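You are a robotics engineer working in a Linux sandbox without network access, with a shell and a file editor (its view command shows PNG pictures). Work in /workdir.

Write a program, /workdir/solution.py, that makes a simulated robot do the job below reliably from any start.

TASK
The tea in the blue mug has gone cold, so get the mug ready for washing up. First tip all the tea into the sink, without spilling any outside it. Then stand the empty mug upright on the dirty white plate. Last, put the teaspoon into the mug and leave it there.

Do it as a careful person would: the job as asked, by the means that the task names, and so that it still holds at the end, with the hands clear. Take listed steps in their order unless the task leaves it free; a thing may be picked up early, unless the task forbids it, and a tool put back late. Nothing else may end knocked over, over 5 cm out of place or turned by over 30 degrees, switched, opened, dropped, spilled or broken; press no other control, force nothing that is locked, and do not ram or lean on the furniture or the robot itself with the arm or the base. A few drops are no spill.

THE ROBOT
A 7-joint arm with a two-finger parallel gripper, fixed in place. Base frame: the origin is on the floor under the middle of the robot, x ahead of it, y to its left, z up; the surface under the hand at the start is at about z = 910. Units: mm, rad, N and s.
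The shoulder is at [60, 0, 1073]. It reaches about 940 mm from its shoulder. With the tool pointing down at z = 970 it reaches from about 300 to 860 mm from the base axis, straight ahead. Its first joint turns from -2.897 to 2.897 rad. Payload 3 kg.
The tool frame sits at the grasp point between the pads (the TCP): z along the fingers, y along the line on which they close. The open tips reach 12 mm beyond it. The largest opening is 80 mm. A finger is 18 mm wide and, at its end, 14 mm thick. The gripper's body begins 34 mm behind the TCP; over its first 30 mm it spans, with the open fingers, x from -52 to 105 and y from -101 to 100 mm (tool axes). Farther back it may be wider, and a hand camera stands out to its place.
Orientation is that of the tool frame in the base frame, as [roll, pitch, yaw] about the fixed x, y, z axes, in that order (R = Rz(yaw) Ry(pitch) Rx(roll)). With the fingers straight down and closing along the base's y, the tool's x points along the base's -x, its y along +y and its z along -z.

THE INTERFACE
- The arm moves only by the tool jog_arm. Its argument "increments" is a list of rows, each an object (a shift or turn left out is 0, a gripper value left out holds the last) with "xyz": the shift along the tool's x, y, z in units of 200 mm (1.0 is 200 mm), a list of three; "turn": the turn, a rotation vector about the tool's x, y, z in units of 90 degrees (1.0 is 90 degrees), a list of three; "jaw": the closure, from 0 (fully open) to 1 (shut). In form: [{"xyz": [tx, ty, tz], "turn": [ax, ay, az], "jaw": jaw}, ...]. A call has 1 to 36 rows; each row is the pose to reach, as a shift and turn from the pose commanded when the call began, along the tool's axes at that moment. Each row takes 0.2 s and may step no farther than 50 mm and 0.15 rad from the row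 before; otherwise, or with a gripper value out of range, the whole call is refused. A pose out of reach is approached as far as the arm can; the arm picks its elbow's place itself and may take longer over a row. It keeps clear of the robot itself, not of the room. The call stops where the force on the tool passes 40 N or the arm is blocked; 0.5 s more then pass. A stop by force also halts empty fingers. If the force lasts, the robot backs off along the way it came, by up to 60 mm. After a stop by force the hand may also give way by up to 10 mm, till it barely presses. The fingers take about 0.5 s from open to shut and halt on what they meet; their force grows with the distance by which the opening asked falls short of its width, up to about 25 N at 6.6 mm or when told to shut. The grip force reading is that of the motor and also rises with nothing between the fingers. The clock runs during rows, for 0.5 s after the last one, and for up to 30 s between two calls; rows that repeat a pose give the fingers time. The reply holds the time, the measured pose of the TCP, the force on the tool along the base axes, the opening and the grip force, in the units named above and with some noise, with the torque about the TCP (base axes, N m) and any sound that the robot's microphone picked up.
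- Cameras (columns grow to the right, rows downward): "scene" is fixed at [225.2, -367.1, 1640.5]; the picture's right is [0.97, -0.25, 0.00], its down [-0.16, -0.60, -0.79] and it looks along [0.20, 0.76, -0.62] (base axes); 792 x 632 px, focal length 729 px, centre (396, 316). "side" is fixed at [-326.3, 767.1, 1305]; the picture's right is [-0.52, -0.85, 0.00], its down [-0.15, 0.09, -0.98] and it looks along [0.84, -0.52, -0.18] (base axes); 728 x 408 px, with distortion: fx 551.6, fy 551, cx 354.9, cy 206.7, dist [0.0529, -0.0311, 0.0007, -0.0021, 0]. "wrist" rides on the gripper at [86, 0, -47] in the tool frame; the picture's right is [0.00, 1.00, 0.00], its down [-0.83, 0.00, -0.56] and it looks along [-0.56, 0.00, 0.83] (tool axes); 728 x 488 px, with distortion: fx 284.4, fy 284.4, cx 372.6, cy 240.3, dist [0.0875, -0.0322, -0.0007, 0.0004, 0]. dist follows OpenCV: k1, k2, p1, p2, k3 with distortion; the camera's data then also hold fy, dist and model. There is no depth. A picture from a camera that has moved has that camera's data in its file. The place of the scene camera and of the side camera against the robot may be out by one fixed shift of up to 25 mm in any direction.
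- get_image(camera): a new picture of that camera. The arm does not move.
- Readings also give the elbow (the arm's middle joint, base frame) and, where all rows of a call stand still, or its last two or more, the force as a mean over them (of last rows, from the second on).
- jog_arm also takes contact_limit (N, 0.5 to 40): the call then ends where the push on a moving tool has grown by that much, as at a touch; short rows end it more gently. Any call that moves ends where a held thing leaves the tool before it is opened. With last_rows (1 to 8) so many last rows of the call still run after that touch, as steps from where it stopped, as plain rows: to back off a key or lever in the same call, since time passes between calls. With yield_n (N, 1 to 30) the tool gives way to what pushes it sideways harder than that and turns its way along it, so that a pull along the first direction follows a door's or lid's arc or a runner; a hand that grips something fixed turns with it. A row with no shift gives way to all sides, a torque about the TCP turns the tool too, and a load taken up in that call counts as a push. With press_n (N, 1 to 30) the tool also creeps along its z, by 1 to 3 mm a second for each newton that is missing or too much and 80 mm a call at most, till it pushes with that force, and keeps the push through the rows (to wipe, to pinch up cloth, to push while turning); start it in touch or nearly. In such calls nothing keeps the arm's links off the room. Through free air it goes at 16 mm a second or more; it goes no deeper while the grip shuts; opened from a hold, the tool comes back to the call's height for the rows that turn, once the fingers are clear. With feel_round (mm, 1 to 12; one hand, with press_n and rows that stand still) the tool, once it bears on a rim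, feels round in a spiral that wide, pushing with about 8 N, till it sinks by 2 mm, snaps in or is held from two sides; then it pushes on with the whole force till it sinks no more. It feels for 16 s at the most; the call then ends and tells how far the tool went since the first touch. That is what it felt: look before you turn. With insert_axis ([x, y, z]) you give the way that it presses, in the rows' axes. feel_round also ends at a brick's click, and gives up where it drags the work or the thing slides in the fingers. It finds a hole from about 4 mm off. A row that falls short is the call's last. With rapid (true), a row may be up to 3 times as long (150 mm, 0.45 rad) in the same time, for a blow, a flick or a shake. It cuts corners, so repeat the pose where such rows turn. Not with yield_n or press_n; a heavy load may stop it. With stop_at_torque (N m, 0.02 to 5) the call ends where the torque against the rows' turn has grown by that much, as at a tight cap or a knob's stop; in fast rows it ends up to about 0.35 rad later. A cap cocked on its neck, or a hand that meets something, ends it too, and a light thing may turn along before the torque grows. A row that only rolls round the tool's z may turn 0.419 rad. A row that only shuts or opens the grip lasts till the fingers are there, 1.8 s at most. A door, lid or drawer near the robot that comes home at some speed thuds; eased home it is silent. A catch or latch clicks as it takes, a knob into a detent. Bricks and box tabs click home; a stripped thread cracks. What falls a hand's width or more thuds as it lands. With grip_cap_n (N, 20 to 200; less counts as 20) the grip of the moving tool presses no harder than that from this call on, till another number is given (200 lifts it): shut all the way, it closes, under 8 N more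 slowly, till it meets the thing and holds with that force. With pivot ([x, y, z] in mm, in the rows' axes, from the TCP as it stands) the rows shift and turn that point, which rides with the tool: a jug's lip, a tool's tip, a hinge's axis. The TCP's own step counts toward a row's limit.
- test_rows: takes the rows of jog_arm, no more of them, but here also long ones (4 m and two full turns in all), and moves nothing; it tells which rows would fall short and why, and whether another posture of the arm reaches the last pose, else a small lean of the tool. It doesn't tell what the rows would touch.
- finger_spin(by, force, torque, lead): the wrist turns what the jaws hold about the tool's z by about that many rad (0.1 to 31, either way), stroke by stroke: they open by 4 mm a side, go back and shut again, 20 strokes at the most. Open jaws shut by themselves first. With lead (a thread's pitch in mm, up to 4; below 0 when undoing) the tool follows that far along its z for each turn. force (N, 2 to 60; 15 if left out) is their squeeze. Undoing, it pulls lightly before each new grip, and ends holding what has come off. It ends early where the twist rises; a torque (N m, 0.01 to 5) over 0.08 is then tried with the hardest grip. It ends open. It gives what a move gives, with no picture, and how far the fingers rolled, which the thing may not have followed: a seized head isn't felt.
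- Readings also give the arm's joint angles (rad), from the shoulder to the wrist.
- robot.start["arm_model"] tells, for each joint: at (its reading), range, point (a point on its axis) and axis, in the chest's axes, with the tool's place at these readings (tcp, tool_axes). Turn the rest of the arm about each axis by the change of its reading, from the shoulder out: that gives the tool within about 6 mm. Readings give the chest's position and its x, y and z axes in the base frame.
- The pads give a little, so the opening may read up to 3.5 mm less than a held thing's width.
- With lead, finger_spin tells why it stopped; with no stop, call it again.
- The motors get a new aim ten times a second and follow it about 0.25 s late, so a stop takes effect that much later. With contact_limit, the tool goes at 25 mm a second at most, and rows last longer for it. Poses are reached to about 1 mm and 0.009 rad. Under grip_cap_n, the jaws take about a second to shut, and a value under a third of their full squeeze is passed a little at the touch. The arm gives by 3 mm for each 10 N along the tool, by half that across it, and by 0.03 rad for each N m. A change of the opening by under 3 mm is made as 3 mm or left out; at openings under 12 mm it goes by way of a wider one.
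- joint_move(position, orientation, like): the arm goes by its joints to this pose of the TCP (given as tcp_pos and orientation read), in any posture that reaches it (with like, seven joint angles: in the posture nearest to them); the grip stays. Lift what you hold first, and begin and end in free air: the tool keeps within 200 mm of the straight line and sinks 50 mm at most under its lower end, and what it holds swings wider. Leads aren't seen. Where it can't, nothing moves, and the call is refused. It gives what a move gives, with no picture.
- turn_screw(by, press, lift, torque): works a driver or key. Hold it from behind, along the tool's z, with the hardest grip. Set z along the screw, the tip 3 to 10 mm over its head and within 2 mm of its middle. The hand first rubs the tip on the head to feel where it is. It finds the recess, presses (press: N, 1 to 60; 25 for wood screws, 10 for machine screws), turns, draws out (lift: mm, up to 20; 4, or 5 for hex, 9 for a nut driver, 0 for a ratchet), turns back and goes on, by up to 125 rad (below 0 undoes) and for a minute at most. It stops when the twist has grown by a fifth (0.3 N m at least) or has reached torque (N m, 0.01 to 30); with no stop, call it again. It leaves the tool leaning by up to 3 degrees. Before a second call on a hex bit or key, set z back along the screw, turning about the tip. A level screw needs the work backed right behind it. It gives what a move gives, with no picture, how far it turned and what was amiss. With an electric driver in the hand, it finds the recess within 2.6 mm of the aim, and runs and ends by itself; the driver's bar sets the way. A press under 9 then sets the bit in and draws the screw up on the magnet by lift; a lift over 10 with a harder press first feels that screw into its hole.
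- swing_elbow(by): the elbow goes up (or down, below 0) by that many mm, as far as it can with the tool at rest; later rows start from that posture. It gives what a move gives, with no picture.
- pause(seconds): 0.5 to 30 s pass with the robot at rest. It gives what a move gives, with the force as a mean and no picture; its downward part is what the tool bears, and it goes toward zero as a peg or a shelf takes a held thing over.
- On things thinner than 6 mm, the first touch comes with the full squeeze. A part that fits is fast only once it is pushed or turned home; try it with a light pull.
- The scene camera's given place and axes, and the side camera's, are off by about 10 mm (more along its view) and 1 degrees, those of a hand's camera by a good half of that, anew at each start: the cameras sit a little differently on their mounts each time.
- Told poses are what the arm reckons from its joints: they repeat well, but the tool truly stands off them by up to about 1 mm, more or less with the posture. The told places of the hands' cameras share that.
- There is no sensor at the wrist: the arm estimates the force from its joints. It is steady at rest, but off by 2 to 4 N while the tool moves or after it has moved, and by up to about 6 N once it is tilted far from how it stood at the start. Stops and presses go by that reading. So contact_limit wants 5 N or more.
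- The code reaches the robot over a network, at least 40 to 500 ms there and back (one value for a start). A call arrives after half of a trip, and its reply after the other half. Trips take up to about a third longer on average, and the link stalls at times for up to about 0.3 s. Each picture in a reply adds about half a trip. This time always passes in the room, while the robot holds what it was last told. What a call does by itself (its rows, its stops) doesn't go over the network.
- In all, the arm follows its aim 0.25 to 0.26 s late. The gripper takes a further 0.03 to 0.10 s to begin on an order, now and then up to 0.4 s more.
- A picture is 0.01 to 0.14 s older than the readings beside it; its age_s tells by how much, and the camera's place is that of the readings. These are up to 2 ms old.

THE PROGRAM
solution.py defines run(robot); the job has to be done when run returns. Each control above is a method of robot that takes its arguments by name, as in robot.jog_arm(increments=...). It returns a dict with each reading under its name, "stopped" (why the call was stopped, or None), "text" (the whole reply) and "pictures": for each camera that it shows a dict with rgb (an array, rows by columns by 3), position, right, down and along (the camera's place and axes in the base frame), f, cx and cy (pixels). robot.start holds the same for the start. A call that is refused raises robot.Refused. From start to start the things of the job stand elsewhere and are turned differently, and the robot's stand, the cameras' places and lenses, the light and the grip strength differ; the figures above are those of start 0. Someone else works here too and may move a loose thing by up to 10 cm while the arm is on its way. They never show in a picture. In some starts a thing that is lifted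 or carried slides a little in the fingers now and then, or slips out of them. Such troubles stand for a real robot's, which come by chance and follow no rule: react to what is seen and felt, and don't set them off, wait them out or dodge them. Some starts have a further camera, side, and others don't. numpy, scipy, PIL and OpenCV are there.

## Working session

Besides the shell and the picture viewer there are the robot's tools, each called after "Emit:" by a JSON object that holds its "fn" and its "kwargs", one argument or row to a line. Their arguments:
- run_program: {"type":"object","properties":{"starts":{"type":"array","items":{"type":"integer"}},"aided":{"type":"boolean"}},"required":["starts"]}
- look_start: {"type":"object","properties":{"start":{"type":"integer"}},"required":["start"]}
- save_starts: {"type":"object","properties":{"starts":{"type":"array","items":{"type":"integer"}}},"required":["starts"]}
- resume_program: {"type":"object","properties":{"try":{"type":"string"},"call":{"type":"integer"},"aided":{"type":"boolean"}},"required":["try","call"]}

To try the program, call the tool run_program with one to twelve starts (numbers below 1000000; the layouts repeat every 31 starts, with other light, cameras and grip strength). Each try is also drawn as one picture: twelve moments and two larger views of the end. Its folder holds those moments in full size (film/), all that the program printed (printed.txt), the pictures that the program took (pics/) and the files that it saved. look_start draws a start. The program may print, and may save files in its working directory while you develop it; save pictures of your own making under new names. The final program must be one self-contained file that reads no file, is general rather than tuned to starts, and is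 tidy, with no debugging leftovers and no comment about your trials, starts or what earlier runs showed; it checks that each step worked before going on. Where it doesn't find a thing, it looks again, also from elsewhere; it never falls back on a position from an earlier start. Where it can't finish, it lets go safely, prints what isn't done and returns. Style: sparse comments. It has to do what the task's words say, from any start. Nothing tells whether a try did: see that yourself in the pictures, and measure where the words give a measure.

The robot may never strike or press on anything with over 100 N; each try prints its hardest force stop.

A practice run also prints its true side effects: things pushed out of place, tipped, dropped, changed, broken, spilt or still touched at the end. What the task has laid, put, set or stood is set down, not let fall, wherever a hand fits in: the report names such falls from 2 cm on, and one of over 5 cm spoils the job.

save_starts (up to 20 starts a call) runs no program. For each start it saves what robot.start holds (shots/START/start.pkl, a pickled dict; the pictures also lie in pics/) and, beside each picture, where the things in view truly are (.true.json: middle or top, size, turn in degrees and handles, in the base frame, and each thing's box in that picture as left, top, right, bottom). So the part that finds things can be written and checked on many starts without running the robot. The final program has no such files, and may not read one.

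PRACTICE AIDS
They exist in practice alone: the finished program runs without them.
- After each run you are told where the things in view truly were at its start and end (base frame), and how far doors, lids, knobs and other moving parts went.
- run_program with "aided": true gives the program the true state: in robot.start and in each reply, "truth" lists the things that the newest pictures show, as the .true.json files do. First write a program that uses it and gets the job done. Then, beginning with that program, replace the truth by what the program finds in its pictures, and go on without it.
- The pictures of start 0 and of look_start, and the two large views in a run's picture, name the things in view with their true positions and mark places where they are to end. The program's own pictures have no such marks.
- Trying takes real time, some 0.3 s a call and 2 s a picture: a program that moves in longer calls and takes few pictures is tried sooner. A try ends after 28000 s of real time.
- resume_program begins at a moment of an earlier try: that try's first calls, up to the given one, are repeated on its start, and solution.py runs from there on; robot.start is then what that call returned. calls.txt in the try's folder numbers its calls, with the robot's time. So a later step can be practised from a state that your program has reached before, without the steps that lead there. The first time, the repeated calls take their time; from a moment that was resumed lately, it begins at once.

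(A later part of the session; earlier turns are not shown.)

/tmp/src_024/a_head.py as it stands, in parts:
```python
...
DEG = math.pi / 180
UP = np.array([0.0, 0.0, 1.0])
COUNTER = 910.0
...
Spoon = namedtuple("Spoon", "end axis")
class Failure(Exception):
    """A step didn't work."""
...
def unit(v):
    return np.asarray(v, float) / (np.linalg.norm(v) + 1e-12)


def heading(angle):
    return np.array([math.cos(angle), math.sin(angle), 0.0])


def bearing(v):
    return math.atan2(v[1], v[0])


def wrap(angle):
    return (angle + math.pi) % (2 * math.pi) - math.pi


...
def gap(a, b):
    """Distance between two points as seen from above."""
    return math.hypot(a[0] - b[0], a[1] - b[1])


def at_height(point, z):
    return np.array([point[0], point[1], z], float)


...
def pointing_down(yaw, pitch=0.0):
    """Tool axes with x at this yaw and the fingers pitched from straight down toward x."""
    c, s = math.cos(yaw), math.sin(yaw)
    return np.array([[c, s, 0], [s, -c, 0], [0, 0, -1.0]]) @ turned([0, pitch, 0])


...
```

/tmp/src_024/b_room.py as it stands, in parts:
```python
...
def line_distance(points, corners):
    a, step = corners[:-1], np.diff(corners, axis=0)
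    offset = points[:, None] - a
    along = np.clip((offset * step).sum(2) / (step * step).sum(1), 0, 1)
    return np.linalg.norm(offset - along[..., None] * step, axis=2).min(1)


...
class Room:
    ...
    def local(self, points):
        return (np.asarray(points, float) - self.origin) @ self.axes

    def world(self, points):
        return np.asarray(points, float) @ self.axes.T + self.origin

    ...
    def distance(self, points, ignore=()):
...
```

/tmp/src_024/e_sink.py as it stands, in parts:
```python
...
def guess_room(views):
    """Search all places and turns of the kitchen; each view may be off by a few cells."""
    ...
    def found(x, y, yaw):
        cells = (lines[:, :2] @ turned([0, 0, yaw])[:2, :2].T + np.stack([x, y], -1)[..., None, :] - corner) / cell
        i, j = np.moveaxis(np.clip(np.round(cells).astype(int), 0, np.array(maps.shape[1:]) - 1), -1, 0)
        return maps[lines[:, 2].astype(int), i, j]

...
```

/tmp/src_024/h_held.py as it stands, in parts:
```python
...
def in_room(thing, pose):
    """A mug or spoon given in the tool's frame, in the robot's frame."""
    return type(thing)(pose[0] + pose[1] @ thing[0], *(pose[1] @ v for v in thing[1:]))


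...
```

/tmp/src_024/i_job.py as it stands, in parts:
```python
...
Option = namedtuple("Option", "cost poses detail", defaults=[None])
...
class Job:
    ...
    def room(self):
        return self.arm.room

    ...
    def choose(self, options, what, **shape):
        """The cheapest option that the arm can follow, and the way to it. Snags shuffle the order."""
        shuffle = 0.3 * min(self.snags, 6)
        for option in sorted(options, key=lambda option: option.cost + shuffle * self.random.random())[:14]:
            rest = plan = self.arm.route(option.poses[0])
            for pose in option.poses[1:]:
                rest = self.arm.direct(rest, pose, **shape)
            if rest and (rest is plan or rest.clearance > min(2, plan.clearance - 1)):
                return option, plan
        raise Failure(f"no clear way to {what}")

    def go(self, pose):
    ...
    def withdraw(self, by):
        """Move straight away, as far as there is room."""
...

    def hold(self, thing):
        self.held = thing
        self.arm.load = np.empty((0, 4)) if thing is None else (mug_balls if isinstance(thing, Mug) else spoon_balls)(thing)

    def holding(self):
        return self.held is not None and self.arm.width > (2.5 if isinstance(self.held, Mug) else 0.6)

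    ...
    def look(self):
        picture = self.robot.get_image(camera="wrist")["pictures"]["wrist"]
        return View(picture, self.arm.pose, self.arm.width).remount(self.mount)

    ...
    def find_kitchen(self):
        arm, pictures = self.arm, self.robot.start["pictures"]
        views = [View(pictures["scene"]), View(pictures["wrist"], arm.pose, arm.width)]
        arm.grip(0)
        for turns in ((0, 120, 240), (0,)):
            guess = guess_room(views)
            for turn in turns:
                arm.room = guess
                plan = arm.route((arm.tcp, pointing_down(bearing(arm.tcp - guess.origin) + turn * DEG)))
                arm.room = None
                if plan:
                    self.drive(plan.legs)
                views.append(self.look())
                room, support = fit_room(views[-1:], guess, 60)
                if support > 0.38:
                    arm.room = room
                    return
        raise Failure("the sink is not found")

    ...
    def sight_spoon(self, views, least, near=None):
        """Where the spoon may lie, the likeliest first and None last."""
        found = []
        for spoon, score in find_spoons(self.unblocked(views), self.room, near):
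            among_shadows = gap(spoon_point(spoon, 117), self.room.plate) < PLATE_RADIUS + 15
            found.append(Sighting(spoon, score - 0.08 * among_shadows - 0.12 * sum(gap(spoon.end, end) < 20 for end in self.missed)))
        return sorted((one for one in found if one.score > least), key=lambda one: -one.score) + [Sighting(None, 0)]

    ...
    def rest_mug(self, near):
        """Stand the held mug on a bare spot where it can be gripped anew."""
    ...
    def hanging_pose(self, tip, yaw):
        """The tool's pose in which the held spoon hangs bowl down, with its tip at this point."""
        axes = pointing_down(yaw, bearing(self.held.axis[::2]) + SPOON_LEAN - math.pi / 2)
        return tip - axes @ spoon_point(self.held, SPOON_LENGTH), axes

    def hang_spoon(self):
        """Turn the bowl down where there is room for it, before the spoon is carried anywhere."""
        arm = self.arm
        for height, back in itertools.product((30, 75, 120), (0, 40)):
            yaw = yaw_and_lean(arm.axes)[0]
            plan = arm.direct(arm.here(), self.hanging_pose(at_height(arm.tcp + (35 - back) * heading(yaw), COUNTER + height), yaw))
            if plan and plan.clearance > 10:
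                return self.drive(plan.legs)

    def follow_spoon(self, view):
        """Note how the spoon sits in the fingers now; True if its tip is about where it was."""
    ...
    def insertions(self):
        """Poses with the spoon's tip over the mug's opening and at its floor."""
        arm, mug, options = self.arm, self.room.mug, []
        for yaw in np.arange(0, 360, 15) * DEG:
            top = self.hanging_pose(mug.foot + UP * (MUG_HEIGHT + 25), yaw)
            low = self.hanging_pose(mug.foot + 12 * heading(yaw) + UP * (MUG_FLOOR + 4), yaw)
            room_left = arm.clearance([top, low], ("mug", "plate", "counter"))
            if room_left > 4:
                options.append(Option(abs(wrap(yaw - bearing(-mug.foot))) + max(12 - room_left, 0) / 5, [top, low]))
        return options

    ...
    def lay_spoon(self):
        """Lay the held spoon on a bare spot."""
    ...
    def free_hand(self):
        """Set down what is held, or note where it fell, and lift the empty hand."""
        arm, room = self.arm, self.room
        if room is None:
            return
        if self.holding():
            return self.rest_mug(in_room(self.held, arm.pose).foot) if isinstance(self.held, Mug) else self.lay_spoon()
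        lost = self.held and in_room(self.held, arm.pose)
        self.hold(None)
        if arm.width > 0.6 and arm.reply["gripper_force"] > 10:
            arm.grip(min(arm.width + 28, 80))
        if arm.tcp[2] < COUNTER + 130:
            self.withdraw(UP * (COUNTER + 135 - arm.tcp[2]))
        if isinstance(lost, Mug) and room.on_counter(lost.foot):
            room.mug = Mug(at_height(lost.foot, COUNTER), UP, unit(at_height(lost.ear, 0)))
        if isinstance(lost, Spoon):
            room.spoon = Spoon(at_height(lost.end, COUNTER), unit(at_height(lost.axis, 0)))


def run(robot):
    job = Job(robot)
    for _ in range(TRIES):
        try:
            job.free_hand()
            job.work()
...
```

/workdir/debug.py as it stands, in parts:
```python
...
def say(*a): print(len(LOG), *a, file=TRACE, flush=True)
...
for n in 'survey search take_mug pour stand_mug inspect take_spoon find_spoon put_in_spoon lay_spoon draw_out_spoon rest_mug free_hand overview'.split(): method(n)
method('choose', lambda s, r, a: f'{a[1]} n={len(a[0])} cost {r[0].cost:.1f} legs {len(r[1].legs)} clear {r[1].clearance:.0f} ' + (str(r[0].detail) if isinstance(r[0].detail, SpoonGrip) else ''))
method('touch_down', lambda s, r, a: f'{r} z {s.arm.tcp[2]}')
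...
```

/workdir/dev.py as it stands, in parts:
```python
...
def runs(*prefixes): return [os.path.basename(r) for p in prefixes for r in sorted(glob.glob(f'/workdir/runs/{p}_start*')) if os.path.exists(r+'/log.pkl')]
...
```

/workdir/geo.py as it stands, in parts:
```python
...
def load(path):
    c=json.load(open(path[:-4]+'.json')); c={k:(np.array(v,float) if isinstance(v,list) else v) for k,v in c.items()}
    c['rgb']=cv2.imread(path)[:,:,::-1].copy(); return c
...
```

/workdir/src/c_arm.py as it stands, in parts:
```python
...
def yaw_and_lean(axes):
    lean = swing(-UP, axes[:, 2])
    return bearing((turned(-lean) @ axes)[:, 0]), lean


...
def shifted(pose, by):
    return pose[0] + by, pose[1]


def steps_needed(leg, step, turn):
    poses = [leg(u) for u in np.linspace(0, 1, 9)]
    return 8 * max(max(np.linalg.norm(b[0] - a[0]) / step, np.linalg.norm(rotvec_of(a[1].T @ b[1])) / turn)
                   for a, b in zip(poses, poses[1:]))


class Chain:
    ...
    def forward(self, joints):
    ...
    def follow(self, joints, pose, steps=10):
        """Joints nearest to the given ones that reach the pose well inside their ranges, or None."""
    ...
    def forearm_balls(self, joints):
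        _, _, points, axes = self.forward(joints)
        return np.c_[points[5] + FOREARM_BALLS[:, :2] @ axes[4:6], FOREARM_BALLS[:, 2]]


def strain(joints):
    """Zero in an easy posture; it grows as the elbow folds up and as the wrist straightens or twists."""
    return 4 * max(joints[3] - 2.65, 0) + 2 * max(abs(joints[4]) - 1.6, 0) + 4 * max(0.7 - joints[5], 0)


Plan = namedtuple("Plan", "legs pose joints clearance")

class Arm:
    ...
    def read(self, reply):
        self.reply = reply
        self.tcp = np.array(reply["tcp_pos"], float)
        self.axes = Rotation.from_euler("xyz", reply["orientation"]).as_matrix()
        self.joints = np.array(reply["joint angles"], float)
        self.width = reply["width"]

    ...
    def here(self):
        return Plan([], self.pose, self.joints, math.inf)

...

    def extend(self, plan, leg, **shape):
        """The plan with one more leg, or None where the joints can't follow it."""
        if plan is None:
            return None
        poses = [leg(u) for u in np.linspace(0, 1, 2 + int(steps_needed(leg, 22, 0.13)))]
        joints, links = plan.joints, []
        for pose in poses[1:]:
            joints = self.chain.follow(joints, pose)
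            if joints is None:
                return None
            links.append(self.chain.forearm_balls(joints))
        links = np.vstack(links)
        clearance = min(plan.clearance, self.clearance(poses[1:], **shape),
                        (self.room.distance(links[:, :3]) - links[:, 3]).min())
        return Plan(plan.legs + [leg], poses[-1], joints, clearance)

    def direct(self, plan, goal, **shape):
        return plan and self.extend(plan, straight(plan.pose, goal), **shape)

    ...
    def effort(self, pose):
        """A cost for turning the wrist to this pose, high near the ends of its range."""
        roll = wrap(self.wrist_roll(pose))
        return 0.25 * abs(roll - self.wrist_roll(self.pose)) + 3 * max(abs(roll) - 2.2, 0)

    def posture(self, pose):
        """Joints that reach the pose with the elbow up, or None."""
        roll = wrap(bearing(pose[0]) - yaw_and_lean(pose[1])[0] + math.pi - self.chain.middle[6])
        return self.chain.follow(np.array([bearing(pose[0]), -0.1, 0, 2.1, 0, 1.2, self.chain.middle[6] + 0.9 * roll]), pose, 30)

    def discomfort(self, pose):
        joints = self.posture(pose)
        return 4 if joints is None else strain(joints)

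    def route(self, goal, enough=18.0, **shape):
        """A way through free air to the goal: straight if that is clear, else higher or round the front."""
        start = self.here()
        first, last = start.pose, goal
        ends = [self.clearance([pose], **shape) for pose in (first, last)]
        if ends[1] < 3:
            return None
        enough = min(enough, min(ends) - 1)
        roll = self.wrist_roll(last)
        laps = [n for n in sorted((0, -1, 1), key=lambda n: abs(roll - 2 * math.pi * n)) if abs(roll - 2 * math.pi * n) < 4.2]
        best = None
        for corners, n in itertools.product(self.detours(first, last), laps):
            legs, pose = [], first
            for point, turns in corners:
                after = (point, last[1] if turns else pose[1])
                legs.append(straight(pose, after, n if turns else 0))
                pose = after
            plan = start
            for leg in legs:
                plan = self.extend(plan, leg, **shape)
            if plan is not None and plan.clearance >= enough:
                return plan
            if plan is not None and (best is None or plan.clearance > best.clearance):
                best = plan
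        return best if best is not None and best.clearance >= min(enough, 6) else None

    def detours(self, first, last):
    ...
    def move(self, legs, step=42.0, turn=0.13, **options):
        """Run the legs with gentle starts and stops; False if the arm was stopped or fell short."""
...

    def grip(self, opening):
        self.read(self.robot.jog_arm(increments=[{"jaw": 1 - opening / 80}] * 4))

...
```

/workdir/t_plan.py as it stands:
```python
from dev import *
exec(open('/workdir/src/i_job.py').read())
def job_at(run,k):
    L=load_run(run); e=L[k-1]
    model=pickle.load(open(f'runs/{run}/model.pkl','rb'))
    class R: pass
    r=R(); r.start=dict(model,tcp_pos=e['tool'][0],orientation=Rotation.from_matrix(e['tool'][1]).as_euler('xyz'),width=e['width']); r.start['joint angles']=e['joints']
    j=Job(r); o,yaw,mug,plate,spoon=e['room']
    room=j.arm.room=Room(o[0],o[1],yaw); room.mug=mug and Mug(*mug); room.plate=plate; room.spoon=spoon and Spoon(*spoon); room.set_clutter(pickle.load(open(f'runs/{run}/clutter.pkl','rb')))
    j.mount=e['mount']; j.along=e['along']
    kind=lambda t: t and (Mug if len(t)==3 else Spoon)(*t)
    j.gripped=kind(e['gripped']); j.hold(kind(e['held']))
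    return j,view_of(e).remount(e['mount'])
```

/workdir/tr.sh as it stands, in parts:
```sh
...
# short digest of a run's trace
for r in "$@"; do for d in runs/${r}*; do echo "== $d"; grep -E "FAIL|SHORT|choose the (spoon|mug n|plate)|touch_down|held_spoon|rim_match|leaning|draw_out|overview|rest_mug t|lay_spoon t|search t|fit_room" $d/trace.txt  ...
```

```bash
cd /workdir && python - <<'E'
p='src/c_arm.py'; s=open(p).read()
def rep(a,b):
    global s
    assert s.count(a)==1,a
    s=s.replace(a,b)
rep("4 * max(joints[3] - 2.65, 0)","4 * max(joints[3] - 2.8, 0)")
rep('"legs pose joints clearance"','"legs pose joints clearance strain"')
rep("return Plan([], self.pose, self.joints, math.inf)","return Plan([], self.pose, self.joints, math.inf, 0)")
rep('''        poses = [leg(u) for u in np.linspace(0, 1, 2 + int(steps_needed(leg, 22, 0.13)))]
        joints, links = plan.joints, []
        for pose in poses[1:]:
            joints = self.chain.follow(joints, pose)
            if joints is None:
                return None
            links.append(self.chain.forearm_balls(joints))
        links = np.vstack(links)
        clearance = min(plan.clearance, self.clearance(poses[1:], **shape),
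                        (self.room.distance(links[:, :3]) - links[:, 3]).min())
        return Plan(plan.legs + [leg], poses[-1], joints, clearance)
''','''        poses = [leg(u) for u in np.linspace(0, 1, 2 + int(steps_needed(leg, 22, 0.13)))[1:]]
        postures = [plan.joints]
        for pose in poses:
            postures.append(self.chain.follow(postures[-1], pose))
            if postures[-1] is None:
                return None
        clearance = min(plan.clearance, self.clearance(poses, **shape), self.forearm_clearance(postures[1:]))
        return Plan(plan.legs + [leg], poses[-1], postures[-1], clearance, max(plan.strain, *map(strain, postures[1:])))
''')
rep('''    def extend(self, plan, leg, **shape):
''','''    def forearm_clearance(self, postures):
        links = np.vstack([self.chain.forearm_balls(joints) for joints in postures])
        return (self.room.distance(links[:, :3]) - links[:, 3]).min()

    def extend(self, plan, leg, **shape):
''')
rep('''            if plan is not None and plan.clearance >= enough:
                return plan
            if plan is not None and (best is None or plan.clearance > best.clearance):
                best = plan
        return best if best is not None and best.clearance >= min(enough, 6) else None
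''','''            if plan is not None and plan.clearance >= min(enough, 6):
                flaw = max(enough - plan.clearance, 0) + 6 * max(plan.strain - max(strain(self.joints), strain(plan.joints)) - 0.3, 0)
                found.append((flaw, plan))
                if flaw == 0:
                    break
        return min(found, key=lambda pair: pair[0], default=(0, None))[1]
''')
rep("        best = None\n        for corners, n","        found = []\n        for corners, n")
rep('''    def grip(self, opening):
''','''    def unwind(self):
        """Go by the joints from a strained posture to an easy one, a little higher up."""
        yaw, outward = yaw_and_lean(self.axes)[0], unit(at_height(self.tcp, 0))
        enough = min(self.clearance([self.pose]) - 1, 20)
        for rise, out, turn in itertools.product((60, 130, 200), (0, 80, -80), (0, 1, -1, 2, -2, 3)):
            pose = self.tcp + rise * UP + out * outward, pointing_down(yaw + turn)
            joints = self.posture(pose)
            if joints is None or strain(joints) > 0:
                continue
            postures = np.linspace(self.joints, joints, 40)[1:]
            poses = [self.chain.forward(posture)[:2] for posture in postures]
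            path = np.array([tcp for tcp, _ in poses])
            if line_distance(path, np.array([self.tcp, pose[0]])).max() < 150 and path[:, 2].min() > self.tcp[2] - 30 \\
                    and min(self.clearance(poses), self.forearm_clearance(postures)) > enough:
                orientation = Rotation.from_matrix(pose[1]).as_euler("xyz").tolist()
                return self.read(self.robot.joint_move(position=pose[0].tolist(), orientation=orientation, like=joints.tolist()))

    def grip(self, opening):
''')
open(p,'w').write(s)

p='src/i_job.py'; s=open(p).read()
rep('''        shuffle = 0.3 * min(self.snags, 6)
        for option in sorted(options, key=lambda option: option.cost + shuffle * self.random.random())[:14]:
            rest = plan = self.arm.route(option.poses[0])
            for pose in option.poses[1:]:
                rest = self.arm.direct(rest, pose, **shape)
            if rest and (rest is plan or rest.clearance > min(2, plan.clearance - 1)):
                return option, plan
        raise Failure(f"no clear way to {what}")
''','''        shuffle, least, best = 0.3 * min(self.snags, 6), math.inf, None
        options = [option._replace(cost=option.cost + shuffle * self.random.random()) for option in options]
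        for option in sorted(options, key=lambda option: option.cost)[:14]:
            if option.cost >= least:
                break
            rest = plan = self.arm.route(option.poses[0])
            for pose in option.poses[1:]:
                rest = self.arm.direct(rest, pose, **shape)
            if rest and (rest is plan or rest.clearance > min(2, plan.clearance - 1)):
                cost = option.cost + max(rest.strain - strain(self.arm.joints) - 0.3, 0)
                if cost < least:
                    least, best = cost, (option, plan)
        if best is None:
            raise Failure(f"no clear way to {what}")
        return best
''')
rep('''        arm, pictures = self.arm, self.robot.start["pictures"]
''','''        """Guess the kitchen's place from the pictures so far, and confirm it in one that is aimed at the sink."""
        arm, pictures = self.arm, self.robot.start["pictures"]
''')
rep('''        for turns in ((0, 120, 240), (0,)):
            guess = guess_room(views)
            for turn in turns:
                arm.room = guess
                plan = arm.route((arm.tcp, pointing_down(bearing(arm.tcp - guess.origin) + turn * DEG)))
                arm.room = None
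''','''        for looks in (((0, 0), (0, 100), (120, 0), (240, 0)), ((0, 0), (30, 100))):
            guess = guess_room(views)
            for turn, nearer in looks:
                tcp = arm.tcp + np.clip(gap(arm.tcp, guess.origin) - 400, 0, nearer) * unit(at_height(guess.origin - arm.tcp, 0))
                pitch = np.clip(35 * DEG - math.atan2(gap(tcp, guess.origin), tcp[2] - COUNTER), -25 * DEG, 0)
                arm.room = guess
                plan = arm.route((tcp, pointing_down(bearing(tcp - guess.origin) + turn * DEG, pitch * (turn < 90))))
                arm.room = None
''')
rep('''        for height, back in itertools.product((30, 75, 120), (0, 40)):
            yaw = yaw_and_lean(arm.axes)[0]
            plan = arm.direct(arm.here(), self.hanging_pose(at_height(arm.tcp + (35 - back) * heading(yaw), COUNTER + height), yaw))
            if plan and plan.clearance > 10:
                return self.drive(plan.legs)
''','''        for height, turn, ahead in itertools.product((30, 75, 120), (0, 0.7, -0.7, 1.3), (35, -5)):
            yaw = yaw_and_lean(arm.axes)[0] + turn
            plan = arm.direct(arm.here(), self.hanging_pose(at_height(arm.tcp + ahead * heading(yaw), COUNTER + height), yaw))
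            if plan and plan.clearance > 10 and plan.strain < strain(arm.joints) + 0.5:
                return self.drive(plan.legs)
''')
rep('''                options.append(Option(abs(wrap(yaw - bearing(-mug.foot))) + max(12 - room_left, 0) / 5, [top, low]))
''','''                cost = arm.effort(top) + arm.discomfort(low) + max(14 - room_left, 0) / 5
                options.append(Option(cost + 0.4 * abs(wrap(yaw - bearing(-mug.foot))), [top, low]))
''')
rep('''        if self.holding():
            return self.rest_mug(in_room(self.held, arm.pose).foot) if isinstance(self.held, Mug) else self.lay_spoon()
''','''        if self.holding() and isinstance(self.held, Mug):
            return self.rest_mug(in_room(self.held, arm.pose).foot)
        if self.holding():
            self.ease_arm()
            return self.lay_spoon()
''')
rep('''            room.spoon = Spoon(at_height(lost.end, COUNTER), unit(at_height(lost.axis, 0)))
''','''            room.spoon = Spoon(at_height(lost.end, COUNTER), unit(at_height(lost.axis, 0)))
        self.ease_arm()

    def ease_arm(self):
        if strain(self.arm.joints) > 0.6:
            self.withdraw(UP * max(COUNTER + 260 - self.arm.tcp[2], 10))
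            self.arm.unwind()
''')
open(p,'w').write(s)
E
cat >> debug.py <<'E'
_unwind = Arm.unwind
def unwind(self):
    before = self.joints.round(2).tolist(); _unwind(self); say('   UNWIND', before, self.joints.round(2).tolist(), self.reply['stopped'], self.reply['clock'])
Arm.unwind = unwind
E
sed -i "s/clear {r\[1\].clearance:.0f} '/clear {r[1].clearance:.0f} strain {r[1].strain:.1f} '/" debug.py; sed -i 's/FAIL|SHORT|/FAIL|SHORT|UNWIND|/' tr.sh
cat > /tmp/t1.py <<'E'
import sys; sys.path.insert(0,'/workdir')
from t_plan import *
np.set_printoptions(precision=2,suppress=True,linewidth=200)
for run in runs(*sys.argv[1:]):
    L=pickle.load(open(f'runs/{run}/log.pkl','rb'))
    k=[i+1 for i,e in enumerate(L) if e['tag'].startswith('take_spoon')]
    if not k: continue
    j,v=job_at(run,k[-1]); a=j.arm; t=time.time(); plans=[]
    def drive(legs,**kw):
        p=a.here()
        for l in legs: p=a.extend(p,l)
        a.tcp,a.axes=p.pose; a.joints=p.joints; plans.append(p)
    j.drive=drive; q0=a.joints
    j.hang_spoon(); h=(a.joints,len(plans))
    try:
        o,p=j.choose(j.insertions(),'x',touch=("mug", "plate", "counter"))
        print(run,'hung',h[1],'%.1f'%strain(h[0]),'cost %.1f legs %d clear %.0f strain %.1f'%(o.cost,len(p.legs),p.clearance,p.strain),'yaw %.0f'%(wrap(yaw_and_lean(o.poses[0][1])[0]-bearing(-j.room.mug.foot))/DEG),p.joints,'%.1fs'%(time.time()-t),flush=True)
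    except Failure as e: print(run,e)
E
(python /tmp/t1.py 020 021 > /tmp/g1.txt 2>&1 &  python /tmp/t1.py 023 024 > /tmp/g2.txt 2>&1; wait; cat /tmp/g1.txt /tmp/g2.txt)
```

```text
020_start12 hung 1 0.0 cost 0.5 legs 2 clear 24 strain 0.0 yaw 52 [-0.4  -0.17  0.69  2.26  1.38  0.91 -1.88] 0.4s
020_start4 hung 1 0.0 cost 0.8 legs 2 clear 20 strain 0.0 yaw 73 [-2.07  0.62  2.32  2.49  0.4   0.89 -1.5 ] 0.3s
020_start5 hung 1 0.0 cost 0.6 legs 2 clear 24 strain 0.0 yaw 58 [-0.44 -0.26  0.6   2.3   1.09  1.   -1.75] 0.3s
020_start6 hung 1 0.4 cost 0.5 legs 2 clear 24 strain 0.4 yaw 55 [-1.13  0.15 -0.3   1.88  0.95  1.   -1.65] 0.2s
020_start8 hung 1 0.0 cost 0.6 legs 2 clear 24 strain 0.0 yaw 60 [-0.98  0.03  1.11  2.09  1.19  0.98 -1.88] 0.5s
020_start9 hung 1 0.0 cost 0.8 legs 2 clear 24 strain 0.0 yaw 66 [-0.08 -0.66  0.28  2.63  1.03  1.24 -1.82] 0.3s
021_start0 hung 1 0.0 cost 0.6 legs 2 clear 18 strain 0.0 yaw -59 [ 1.32 -0.29 -0.82  2.25 -1.12  1.15  1.82] 0.2s
021_start1 hung 1 0.0 cost 0.8 legs 2 clear 24 strain 0.0 yaw -55 [ 1.16 -0.05 -0.55  2.11 -0.96  0.94  1.67] 0.2s
021_start10 hung 1 0.0 cost 0.9 legs 2 clear 24 strain 0.0 yaw 59 [ 0.65 -0.05 -0.46  2.11  0.9   0.91 -1.64] 0.3s
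021_start11 hung 1 0.0 cost 0.7 legs 2 clear 24 strain 0.0 yaw 67 [ 0.11 -0.48  0.12  2.52  0.95  1.12 -1.8 ] 0.2s
021_start13 hung 1 0.0 cost 0.9 legs 2 clear 21 strain 0.0 yaw -63 [ 1.28 -0.42 -0.65  2.36 -1.11  1.27  1.89] 0.2s
021_start14 hung 1 0.0 cost 0.9 legs 2 clear 24 strain 0.0 yaw 72 [-0.02 -0.33  0.16  2.37  0.93  1.17 -1.86] 0.2s
021_start15 hung 1 0.0 cost 0.9 legs 2 clear 24 strain 0.0 yaw 65 [ 1.03 -0.08 -0.67  2.12  0.86  0.97 -1.68] 0.2s
021_start17 hung 1 0.0 cost 0.5 legs 2 clear 24 strain 0.0 yaw -61 [ 1.76  0.61 -1.53  1.99 -0.13  0.75  1.22] 0.2s
021_start18 hung 1 0.0 cost 0.6 legs 2 clear 22 strain 0.0 yaw -49 [ 1.3  -0.23 -0.76  2.2  -1.08  0.96  1.64] 0.3s
021_start2 hung 1 0.0 cost 0.4 legs 2 clear 24 strain 0.0 yaw 61 [ 0.35 -0.34 -0.2   2.42  0.86  0.91 -1.66] 0.2s
021_start3 hung 1 0.1 cost 0.5 legs 1 clear 23 strain 0.0 yaw 61 [ 0.56 -0.43 -0.4   2.48  0.75  0.85 -1.59] 0.3s
021_start7 hung 1 0.0 cost 2.3 legs 2 clear 22 strain 0.0 yaw 53 [ 1.53 -1.65 -1.33  2.46 -1.2   0.79 -0.26] 0.2s
023_start19 hung 1 0.0 cost 1.1 legs 2 clear 23 strain 0.0 yaw 75 [ 1.57 -0.84 -1.26  2.31 -0.06  0.85 -1.22] 0.4s
023_start20 hung 1 0.0 cost 0.5 legs 2 clear 21 strain 0.0 yaw 61 [ 0.12  0.26  0.36  1.75  0.78  0.92 -1.53] 0.2s
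023_start21 hung 1 0.0 cost 0.6 legs 2 clear 24 strain 0.0 yaw 63 [ 0.17 -0.23  0.19  2.3   0.97  1.   -1.74] 0.2s
023_start22 hung 1 0.0 cost 1.1 legs 5 clear 24 strain 0.4 yaw 76 [ 2.73 -0.04 -2.68  2.04  1.07  1.26 -1.98] 0.8s
023_start23 hung 1 0.0 cost 0.6 legs 2 clear 20 strain 0.0 yaw -59 [ 1.49 -0.49 -0.91  2.32 -1.23  1.31  1.88] 0.2s
023_start24 hung 1 0.0 cost 1.0 legs 2 clear 15 strain 0.0 yaw 70 [ 0.93 -0.3  -0.66  2.31  0.71  0.96 -1.68] 0.3s
023_start25 hung 1 0.0 cost 1.2 legs 2 clear 24 strain 0.2 yaw 81 [ 1.55 -0.48 -1.19  2.28  0.67  1.03 -1.82] 0.4s
023_start26 hung 1 0.0 cost 0.5 legs 2 clear 23 strain 0.0 yaw 59 [-0.98 -0.22  0.25  2.28  0.97  1.04 -1.76] 0.3s
023_start27 hung 1 0.0 cost 1.1 legs 2 clear 24 strain 0.2 yaw 65 [ 2.79  0.05 -2.5   2.15  1.22  1.08 -1.93] 0.6s
023_start28 hung 1 0.0 cost 0.5 legs 2 clear 24 strain 0.0 yaw 62 [-0.08 -0.36  0.41  2.39  1.05  1.08 -1.78] 0.2s
023_start29 hung 1 0.0 cost 1.0 legs 2 clear 24 strain 0.0 yaw 66 [ 0.92  0.2  -0.65  1.84  1.    1.12 -1.73] 0.3s
023_start30 hung 1 0.0 cost 0.6 legs 2 clear 24 strain 0.0 yaw 59 [ 0.13 -0.13  0.05  2.21  0.94  0.92 -1.67] 0.3s
024_start100 hung 1 0.4 cost 0.8 legs 2 clear 24 strain 0.5 yaw 53 [ 1.49 -1.49 -1.33  2.48 -1.06  0.67 -0.32] 0.3s
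024_start101 hung 1 0.0 cost 0.5 legs 2 clear 24 strain 0.0 yaw 45 [ 0.1  -0.03  0.1   2.16  1.35  0.71 -1.81] 0.3s
024_start102 hung 1 0.0 cost 0.8 legs 2 clear 24 strain 0.0 yaw 66 [-0.62 -0.85  0.65  2.6   1.24  1.58 -1.96] 0.3s
024_start103 hung 1 0.0 cost 0.9 legs 2 clear 24 strain 0.0 yaw 60 [ 0.37 -0.05 -0.19  2.11  0.92  0.92 -1.66] 0.3s
024_start104 hung 1 0.0 cost 0.7 legs 2 clear 24 strain 0.0 yaw 67 [-0.06 -0.49  0.28  2.5   1.    1.17 -1.82] 0.2s
024_start105 hung 1 0.0 cost 1.1 legs 3 clear 24 strain 0.1 yaw 81 [ 0.86  0.01 -0.59  2.    0.84  1.25 -1.89] 0.6s
024_start106 hung 1 0.0 cost 0.6 legs 2 clear 20 strain 0.0 yaw -63 [ 1.67 -0.61 -0.93  2.35 -1.26  1.49  1.97] 0.2s
024_start107 hung 1 0.0 cost 0.9 legs 2 clear 24 strain 0.0 yaw 57 [-0.06 -0.4   0.24  2.47  1.04  0.97 -1.72] 0.2s
024_start108 hung 1 0.0 cost 0.9 legs 2 clear 24 strain 0.0 yaw 65 [ 0.67 -0.08 -0.33  2.14  0.89  0.98 -1.71] 0.2s
024_start110 hung 1 0.0 cost 0.6 legs 2 clear 24 strain 0.0 yaw -62 [ 1.6   0.3  -1.27  1.94 -0.57  0.86  1.5 ] 0.3s
024_start111 hung 1 0.0 cost 0.5 legs 2 clear 24 strain 0.0 yaw -49 [ 1.44 -0.26 -0.9   2.23 -1.15  0.98  1.69] 0.2s
```

```bash
cd /workdir && python - <<'E'
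p='src/c_arm.py'; s=open(p).read()
a='''    """Zero in an easy posture; it grows as the elbow folds up and as the wrist straightens or twists."""
    return 4 * max(joints[3] - 2.8, 0) + 2 * max(abs(joints[4]) - 1.6, 0) + 4 * max(0.7 - joints[5], 0)
'''
b='''    """Zero in an easy posture; it grows as the elbow folds up, the wrist straightens or a link twists."""
    twist = max(abs(joints[2]) - 2.2, 0) + max(abs(joints[4]) - 1.6, 0)
    return 4 * max(joints[3] - 2.8, 0) + 4 * max(0.7 - joints[5], 0) + 2 * twist
'''
assert a in s
open(p,'w').write(s.replace(a,b))
E
cat > /tmp/ex.py <<'E'
def prepare(j):
    j.follow_spoon(j.look())
E
python resume.py 024_100 34 /tmp/ex.py; tail -3 runs/024_start100/calls.txt
```

```text
resume call ['85', '196.1', 's', 'get_image'] put_in_spoon<g
83 190.2 s jog_arm
84 196.0 s jog_arm
85 196.1 s get_image
```

Emit:
{"fn": "resume_program", "kwargs": {
  "try": "024_start100",
  "call": 85
}}

```text
start 100: the program ran to its end; ended at 220 s after 16 calls; force stops 0; side effects: teaspoon is still touched; picture: runs/026_start100/film.png
truly, at the start (base frame, mm): mug middle [373.0, 228.0, 957.0], turned -22.0 degrees; sink bowl middle [257.0, 637.0, 752.0], turned -45.0 degrees; side plate middle [549.0, 66.0, 920.0], turned 90.0 degrees; teaspoon middle [580.0, 344.0, 917.0], turned 166.0 degrees; lid middle [832.0, 68.0, 1111.0], turned -40.0 degrees
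truly, at the end (base frame, mm): mug middle [566.0, 64.0, 964.0], turned -15.0 degrees; sink bowl middle [257.0, 637.0, 752.0], turned -45.0 degrees; side plate middle [549.0, 66.0, 920.0], turned 90.0 degrees; teaspoon middle [600.0, 69.0, 1253.0], turned -2.0 degrees; lid middle [832.0, 68.0, 1111.0], turned -40.0 degrees; long life milk carton middle [832.0, 68.0, 1011.0], turned -40.0 degrees; steel milk jug middle [735.0, -90.0, 965.0], turned -145.0 degrees
truly, parts that move: tap spout turns from 0 (shut) to 60 (open) degrees: 0 at the start, 0 to 0 on the way, 0 at the end; soap pump slides from 0 (shut) to 13 (open) mm: -0 at the start, -0 to -0 on the way, -0 at the end; tap lever turns from 0 (shut) to 40 (open) degrees: 0 at the start, 0 to 0 on the way, 0 at the end
Setback: no clear way to a bare spot
Setback: no clear way to a bare spot
Setback: no clear way to a bare spot
Setback: no clear way to a bare spot
Setback: no clear way to a bare spot
Setback: no clear way to a bare spot
Setback: no clear way to a bare spot
Setback: no clear way to a bare spot
Setback: no clear way to a bare spot
Setback: no clear way to a bare spot
Setback: no clear way to a bare spot
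Setback: no clear way to a bare spot
Setback: no clear way to a bare spot
Setback: no clear way to a bare spot
Setback: no clear way to a bare spot
Setback: no clear way to a bare spot
Setback: no clear way to a bare spot
Setback: no clear way to a bare spot
Setback: no clear way to a bare spot
Setback: no clear way to a bare spot
Setback: no clear way to a bare spot
Setback: no clear way to a bare spot
Setback: no clear way to a bare spot
Setback: no clear way to a bare spot
Setback: no clear way to a bare spot
Setback: no clear way to a bare spot
Setback: no clear way to a bare spot
Setback: no clear way to a bare spot
Setback: no clear way to a bare spot
Setback: no clear way to a bare spot
The hand could not be freed: no clear way to a bare spot
Not done: the spoon is not in the mug
```

```bash
cd /workdir && head -24 runs/026_start100/trace.txt | cut -c1-200; python - <<'E'
from t_plan import *
np.set_printoptions(precision=2,suppress=True,linewidth=200)
j,v=job_at('024_start100',34); a=j.arm; j.follow_spoon(v)
p=a.direct(a.here(),shifted(a.pose,UP*39)); a.tcp,a.axes=p.pose; a.joints=p.joints
yaw, outward = yaw_and_lean(a.axes)[0], unit(at_height(a.tcp, 0))
print(a.clearance([a.pose]))
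for rise, out, turn in itertools.product((60,200), (0,), (0, 1, -1, 2, -2, 3)):
    pose = a.tcp + rise * UP + out * outward, pointing_down(yaw + turn)
    q=a.posture(pose)
    if q is None: print(rise,turn,None); continue
    P=np.linspace(a.joints,q,40)[1:]; poses=[a.chain.forward(x)[:2] for x in P]; path=np.array([t for t,_ in poses])
    print(rise,turn,q,'dev %.0f sink %.0f'%(line_distance(path,np.array([a.tcp,pose[0]])).max(),a.tcp[2]-path[:,2].min()),a.clearance(poses),a.forearm_clearance(P))
E
```

```text
1     held_spoon [-26.5  -2.1  77.9] 0.41 w7.6
1 free_hand t 196.1
1    UNWIND [-0.6, -0.35, 0.58, 2.2, -2.59, -0.25, -3.54] [-0.6, -0.35, 0.58, 2.2, -2.59, -0.25, -3.54] None 198.0
1 lay_spoon t 198.0
1  FAIL in choose no clear way to a bare spot tcp [ 624.  -181.8  260.7] w 7.6
1  FAIL in lay_spoon no clear way to a bare spot tcp [ 624.  -181.8  260.7] w 7.6
1  FAIL in free_hand no clear way to a bare spot tcp [ 624.  -181.8  260.7] w 7.6
1 free_hand t 198.0
1    UNWIND [-0.62, -0.36, 0.6, 2.17, -2.59, -0.28, -3.54] [-0.62, -0.36, 0.6, 2.17, -2.59, -0.28, -3.54] None 199.4
1 lay_spoon t 199.4
1  FAIL in choose no clear way to a bare spot tcp [ 623.9 -181.7  270.7] w 7.6
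1  FAIL in lay_spoon no clear way to a bare spot tcp [ 623.9 -181.7  270.7] w 7.6
1  FAIL in free_hand no clear way to a bare spot tcp [ 623.9 -181.7  270.7] w 7.6
1 free_hand t 199.4
1    UNWIND [-0.65, -0.37, 0.61, 2.15, -2.59, -0.31, -3.53] [-0.65, -0.37, 0.61, 2.15, -2.59, -0.31, -3.53] None 200.8
1 lay_spoon t 200.8
1  FAIL in choose no clear way to a bare spot tcp [ 623.8 -181.9  280.6] w 7.6
1  FAIL in lay_spoon no clear way to a bare spot tcp [ 623.8 -181.9  280.6] w 7.6
1  FAIL in free_hand no clear way to a bare spot tcp [ 623.8 -181.9  280.6] w 7.6
1 free_hand t 200.8
1    UNWIND [-0.67, -0.38, 0.63, 2.12, -2.59, -0.34, -3.52] [-0.67, -0.38, 0.63, 2.12, -2.59, -0.34, -3.52] None 202.3
1 lay_spoon t 202.3
1  FAIL in choose no clear way to a bare spot tcp [ 623.8 -181.8  290.8] w 7.6
1  FAIL in lay_spoon no clear way to a bare spot tcp [ 623.8 -181.8  290.8] w 7.6
52.932658571297
60 0 [ 0.12 -0.14  0.01  1.82  0.    1.46  0.14] dev 167 sink -12 11.627141477157288 115.83726923552368
60 1 [ 0.13 -0.14  0.01  1.82  0.    1.46 -0.86] dev 168 sink -12 10.850158733024472 115.88409372323605
60 -1 [ 0.12 -0.14  0.02  1.82  0.    1.46  1.14] dev 167 sink -12 10.867032524450032 115.78638000183545
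60 2 [ 0.13 -0.14  0.    1.82  0.    1.46 -1.86] dev 168 sink -13 11.37934126253981 115.92584540309295
60 -2 [-0.91 -0.24  0.92  1.81  0.19  1.48  1.98] dev 167 sink -11 21.574670689471503 98.49610109912172
60 3 [ 0.14 -0.14 -0.    1.82 -0.    1.46 -2.86] dev 168 sink -13 20.903772084762437 115.96859833469719
200 0 [ 0.12  0.01  0.01  1.27 -0.    1.86  0.14] dev 179 sink -20 -26.623006545329257 115.82471994191391
200 1 [ 0.13  0.01  0.01  1.27 -0.    1.86 -0.86] dev 179 sink -20 -20.4261586043408 115.83660359908214
200 -1 [ 0.12  0.01  0.02  1.27 -0.    1.86  1.14] dev 179 sink -20 -23.94736028521993 115.80633397583355
200 2 [ 0.13  0.01  0.    1.27 -0.    1.86 -1.86] dev 179 sink -20 -18.65891319970027 115.84113874547845
200 -2 [-1.57 -0.17  1.52  1.27  0.18  1.87  2.01] dev 172 sink -17 -16.24243439417953 91.24691640719522
200 3 [ 0.14  0.01 -0.    1.27 -0.    1.86 -2.86] dev 179 sink -20 -9.50714190088544 115.84417988164702
```

```bash
cd /workdir && python - <<'E'
p='src/c_arm.py'; s=open(p).read()
i=s.index('    def unwind(self):'); k=s.index('    def grip(self, opening):')
s=s[:i]+'''    def unwind(self):
        """Go by the joints from a strained posture to an easy one, here or in the open air before the counter."""
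        places = [self.tcp + 60 * UP] + [self.room.world([x, y, 290]) for x in (100, 300, 500) for y in (-170, -300)]
        best, most = None, min(self.clearance([self.pose]) - 1, 20)
        for place, yaw in itertools.product(places, np.arange(0, 360, 60) * DEG):
            joints = self.posture((place, pointing_down(yaw)))
            if joints is None or strain(joints) > 0:
                continue
            postures = np.linspace(self.joints, joints, 40)[1:]
            poses = [self.chain.forward(posture)[:2] for posture in postures]
            path = np.array([tcp for tcp, _ in poses])
            if line_distance(path, np.array([self.tcp, place])).max() < 190 and path[:, 2].min() > min(self.tcp[2], place[2]) - 40:
                room_left = min(self.clearance(poses), self.forearm_clearance(postures))
                if room_left > most:
                    best, most = (place, yaw, joints), room_left
        if best:
            place, yaw, joints = best
            self.read(self.robot.joint_move(position=place.tolist(), orientation=[math.pi, 0, wrap(yaw)], like=joints.tolist()))

'''+s[k:]
open(p,'w').write(s)
p='src/i_job.py'; s=open(p).read()
a='''            self.withdraw(UP * max(COUNTER + 260 - self.arm.tcp[2], 10))
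'''
assert a in s
s=s.replace(a,'''            self.rise_to(260)
''')
a='''        if arm.tcp[2] < COUNTER + 130:
            self.withdraw(UP * (COUNTER + 135 - arm.tcp[2]))
'''
assert a in s
s=s.replace(a,'''        self.rise_to(135)
''')
a='''    def hold(self, thing):
'''
s=s.replace(a,'''    def rise_to(self, height):
        if self.arm.tcp[2] < COUNTER + height - 5:
            self.withdraw(UP * (COUNTER + height - self.arm.tcp[2]))

'''+a)
open(p,'w').write(s)
E
python - <<'E'
exec(open('/workdir/src/a_head.py').read())
print(np.allclose(Rotation.from_euler('xyz',[math.pi,0,0.7]).as_matrix(),pointing_down(0.7)))
E
python resume.py 024_100 34 /tmp/ex.py
```

```text
True
resume call ['85', '196.1', 's', 'get_image'] put_in_spoon<g
```

Emit:
{"fn": "resume_program", "kwargs": {
  "try": "024_start100",
  "call": 85
}}

```text
start 100: the program ran to its end; ended at 215 s after 33 calls; force stops 0; side effects: teaspoon is still touched; picture: runs/027_start100/film.png
truly, at the start (base frame, mm): mug middle [373.0, 228.0, 957.0], turned -22.0 degrees; sink bowl middle [257.0, 637.0, 752.0], turned -45.0 degrees; side plate middle [549.0, 66.0, 920.0], turned 90.0 degrees; teaspoon middle [580.0, 344.0, 917.0], turned 166.0 degrees; lid middle [832.0, 68.0, 1111.0], turned -40.0 degrees
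truly, at the end (base frame, mm): mug middle [566.0, 64.0, 964.0], turned -15.0 degrees; sink bowl middle [257.0, 637.0, 752.0], turned -45.0 degrees; side plate middle [549.0, 66.0, 920.0], turned 90.0 degrees; teaspoon middle [600.0, 68.0, 1127.0], turned -2.0 degrees; lid middle [832.0, 68.0, 1111.0], turned -40.0 degrees; long life milk carton middle [832.0, 68.0, 1011.0], turned -40.0 degrees; steel milk jug middle [735.0, -90.0, 965.0], turned -145.0 degrees; lid middle [832.0, 322.0, 1017.0], turned -45.0 degrees; tea tin middle [832.0, 322.0, 966.0], turned -45.0 degrees; dish brush middle [672.0, 389.0, 930.0], turned 135.0 degrees
Setback: it found no way there; nothing moved
Setback: it found no way there; nothing moved
Setback: it found no way there; nothing moved
Setback: it found no way there; nothing moved
Setback: it found no way there; nothing moved
Setback: it found no way there; nothing moved
Setback: it found no way there; nothing moved
Setback: it found no way there; nothing moved
Setback: it found no way there; nothing moved
Setback: it found no way there; nothing moved
Setback: it found no way there; nothing moved
Setback: it found no way there; nothing moved
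Setback: it found no way there; nothing moved
Setback: it found no way there; nothing moved
Setback: it found no way there; nothing moved
Setback: it found no way there; nothing moved
Setback: it found no way there; nothing moved
Setback: it found no way there; nothing moved
Setback: it found no way there; nothing moved
Setback: it found no way there; nothing moved
Setback: it found no way there; nothing moved
Setback: it found no way there; nothing moved
Setback: it found no way there; nothing moved
Setback: it found no way there; nothing moved
Setback: it found no way there; nothing moved
Setback: it found no way there; nothing moved
Setback: it found no way there; nothing moved
Setback: it found no way there; nothing moved
Setback: it found no way there; nothing moved
Setback: it found no way there; nothing moved
The hand could not be freed: it found no way there; nothing moved
Not done: the spoon is not in the mug
```

```bash
cd /workdir && cat > /tmp/ex2.py <<'E'
def run(robot):
    j=Job(robot); j.follow_spoon(j.look()); a=j.arm; j.rise_to(260)
    print(a.joints.round(2).tolist())
    places = [a.tcp + 60 * UP, a.tcp] + [a.room.world([x, y, 290]) for x in (100, 300, 500) for y in (-170, -300)]
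    c=[]
    for place, yaw in itertools.product(places, np.arange(0, 360, 60) * DEG):
        joints = a.posture((place, pointing_down(yaw)))
        if joints is None or strain(joints) > 0: continue
        P = np.linspace(a.joints, joints, 40)[1:]
        poses = [a.chain.forward(q)[:2] for q in P]; path = np.array([t for t, _ in poses])
        c.append((min(a.clearance(poses), a.forearm_clearance(P)),line_distance(path, np.array([a.tcp, place])).max(), min(a.tcp[2], place[2])-path[:,2].min(), place,yaw,joints))
    for cl,dev,sink,place,yaw,joints in sorted(c,key=lambda x:-x[0]):
        if cl<15: break
        try:
            r=robot.joint_move(position=place.tolist(), orientation=[math.pi, 0, wrap(yaw)], like=joints.tolist())
            print('OK %.0f %.0f %.0f'%(cl,dev,sink),a.room.local(place),joints.round(2).tolist(),r['text']); break
        except robot.Refused as e: print('no %.0f %.0f %.0f'%(cl,dev,sink),a.room.local(place),joints.round(1),str(e)[:20])
E
python resume.py 024_100 34 /tmp/ex2.py
```

```text
resume call ['85', '196.1', 's', 'get_image'] put_in_spoon<g
```

Emit:
{"fn": "resume_program", "kwargs": {
  "try": "024_start100",
  "call": 85
}}

```text
start 100: the program ran to its end; ended at 200 s after 19 calls; force stops 0; side effects: teaspoon is still touched; picture: runs/028_start100/film.png
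truly, at the start (base frame, mm): mug middle [373.0, 228.0, 957.0], turned -22.0 degrees; sink bowl middle [257.0, 637.0, 752.0], turned -45.0 degrees; side plate middle [549.0, 66.0, 920.0], turned 90.0 degrees; teaspoon middle [580.0, 344.0, 917.0], turned 166.0 degrees; lid middle [832.0, 68.0, 1111.0], turned -40.0 degrees
truly, at the end (base frame, mm): mug middle [566.0, 64.0, 964.0], turned -15.0 degrees; sink bowl middle [257.0, 637.0, 752.0], turned -45.0 degrees; side plate middle [549.0, 66.0, 920.0], turned 90.0 degrees; teaspoon middle [600.0, 68.0, 1127.0], turned -2.0 degrees; lid middle [832.0, 68.0, 1111.0], turned -40.0 degrees; long life milk carton middle [832.0, 68.0, 1011.0], turned -40.0 degrees; steel milk jug middle [735.0, -90.0, 965.0], turned -145.0 degrees; lid middle [832.0, 322.0, 1017.0], turned -45.0 degrees; tea tin middle [832.0, 322.0, 966.0], turned -45.0 degrees; dish brush middle [672.0, 389.0, 930.0], turned 135.0 degrees
[-0.6, -0.35, 0.58, 2.2, -2.59, -0.25, -3.54]
solution.py:125: RuntimeWarning: invalid value encountered in divide
  along = np.clip((offset * step).sum(2) / (step * step).sum(1), 0, 1)
no 58 168 -11 [ 500. -300.  290.] [ 0.2 -0.7 -0.   2.4 -0.   1.4 -2.9] it found no way ther
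no 55 180 -11 [ 500. -300.  290.] [-0.4 -0.8  0.5  2.3  0.3  1.5  2. ] it found no way ther
no 53 168 -11 [ 500. -300.  290.] [ 0.2 -0.7  0.   2.4  0.   1.4 -1.9] it found no way ther
no 46 168 -11 [ 500. -300.  290.] [ 0.2 -0.7  0.   2.4  0.   1.4 -0.8] it found no way ther
no 45 167 -11 [ 500. -300.  290.] [ 0.2 -0.7  0.   2.4  0.   1.4  0.2] it found no way ther
no 42 167 -11 [ 500. -300.  290.] [ 0.2 -0.7  0.   2.4  0.   1.4  1.2] it found no way ther
no 39 nan 0 [ 623.9 -181.8  260.5] [ 0.1 -0.1 -0.   2.  -0.   1.3 -3. ] it found no way ther
no 32 nan -0 [ 623.9 -181.8  260.5] [-1.1 -0.4  1.1  2.   0.3  1.4  2. ] it found no way ther
no 28 nan 0 [ 623.9 -181.8  260.5] [ 0.1 -0.1  0.   2.   0.   1.3  1.2] it found no way ther
no 27 185 -11 [ 300. -300.  290.] [ 0.8 -0.9  0.   2.5  0.   1.5 -3.4] it found no way ther
no 24 212 -15 [ 500. -170.  290.] [ 1.3 -0.5 -0.8  2.1 -0.3  1.4 -3.5] it found no way ther
no 23 184 -11 [ 300. -300.  290.] [ 0.8 -0.9  0.   2.5  0.   1.5 -2.4] it found no way ther
no 23 168 -13 [ 623.9 -181.8  320.5] [ 0.1 -0.1 -0.   1.8 -0.   1.5 -3. ] it found no way ther
no 23 177 -12 [ 623.9 -181.8  320.5] [-1.1 -0.3  1.1  1.8  0.3  1.5  2. ] it found no way ther
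no 23 nan 0 [ 623.9 -181.8  260.5] [ 0.1 -0.1  0.   2.   0.   1.3 -2. ] it found no way ther
no 22 nan 0 [ 623.9 -181.8  260.5] [ 0.1 -0.1  0.   2.   0.   1.3  0.1] it found no way ther
no 19 nan 0 [ 623.9 -181.8  260.5] [ 0.1 -0.1  0.   2.   0.   1.3 -0.9] it found no way ther
```

```bash
cd /workdir && python - <<'E'
p='src/c_arm.py'; s=open(p).read()
i=s.index('    def unwind(self):'); k=s.index('    def grip(self, opening):')
s=s[:i]+'''    def unwind(self):
        """Go from a strained posture to an easy one, here or before the counter, along a path that suits the joints."""
        def toward(joints, start=self.joints):
            return lambda u: self.chain.forward(start + u * (joints - start))[:2]

        places = [self.tcp + 40 * UP] + [self.room.world([x, -270, 290]) for x in (250, 500)]
        postures = [self.posture((place, pointing_down(yaw))) for place in places for yaw in np.arange(0, 360, 60) * DEG]
        plans = [self.extend(self.here(), toward(joints)) for joints in postures if joints is not None]
        plans = [plan for plan in plans if plan and plan.clearance > 12 and strain(plan.joints) < strain(self.joints) / 2]
        if plans:
            self.move(max(plans, key=lambda plan: plan.clearance).legs, step=30, turn=0.1)

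'''+s[k:]
open(p,'w').write(s)
E
python resume.py 024_100 34 /tmp/ex.py
```

```text
resume call ['85', '196.1', 's', 'get_image'] put_in_spoon<g
```

Emit:
{"fn": "resume_program", "kwargs": {
  "try": "024_start100",
  "call": 85
}}

```text
start 100: the program ran to its end; ended at 211 s after 4 calls; force stops 0; side effects: teaspoon is still touched; picture: runs/029_start100/film.png
truly, at the start (base frame, mm): mug middle [373.0, 228.0, 957.0], turned -22.0 degrees; sink bowl middle [257.0, 637.0, 752.0], turned -45.0 degrees; side plate middle [549.0, 66.0, 920.0], turned 90.0 degrees; teaspoon middle [580.0, 344.0, 917.0], turned 166.0 degrees; lid middle [832.0, 68.0, 1111.0], turned -40.0 degrees
truly, at the end (base frame, mm): mug middle [566.0, 64.0, 964.0], turned -15.0 degrees; sink bowl middle [257.0, 637.0, 752.0], turned -45.0 degrees; side plate middle [549.0, 66.0, 920.0], turned 90.0 degrees; teaspoon middle [435.0, 96.0, 1152.0], turned 3.0 degrees; lid middle [832.0, 68.0, 1111.0], turned -40.0 degrees; steel milk jug middle [735.0, -90.0, 965.0], turned -145.0 degrees
Setback: no clear way to a bare spot
Setback: no clear way to a bare spot
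Setback: no clear way to a bare spot
Setback: no clear way to a bare spot
Setback: no clear way to a bare spot
Setback: no clear way to a bare spot
Setback: no clear way to a bare spot
Setback: no clear way to a bare spot
Setback: no clear way to a bare spot
Setback: no clear way to a bare spot
Setback: no clear way to a bare spot
Setback: no clear way to a bare spot
Setback: no clear way to a bare spot
Setback: no clear way to a bare spot
Setback: no clear way to a bare spot
Setback: no clear way to a bare spot
Setback: no clear way to a bare spot
Setback: no clear way to a bare spot
Setback: no clear way to a bare spot
Setback: no clear way to a bare spot
Setback: no clear way to a bare spot
Setback: no clear way to a bare spot
Setback: no clear way to a bare spot
Setback: no clear way to a bare spot
Setback: no clear way to a bare spot
Setback: no clear way to a bare spot
Setback: no clear way to a bare spot
Setback: no clear way to a bare spot
Setback: no clear way to a bare spot
Setback: no clear way to a bare spot
The hand could not be freed: no clear way to a bare spot
Not done: the spoon is not in the mug
```

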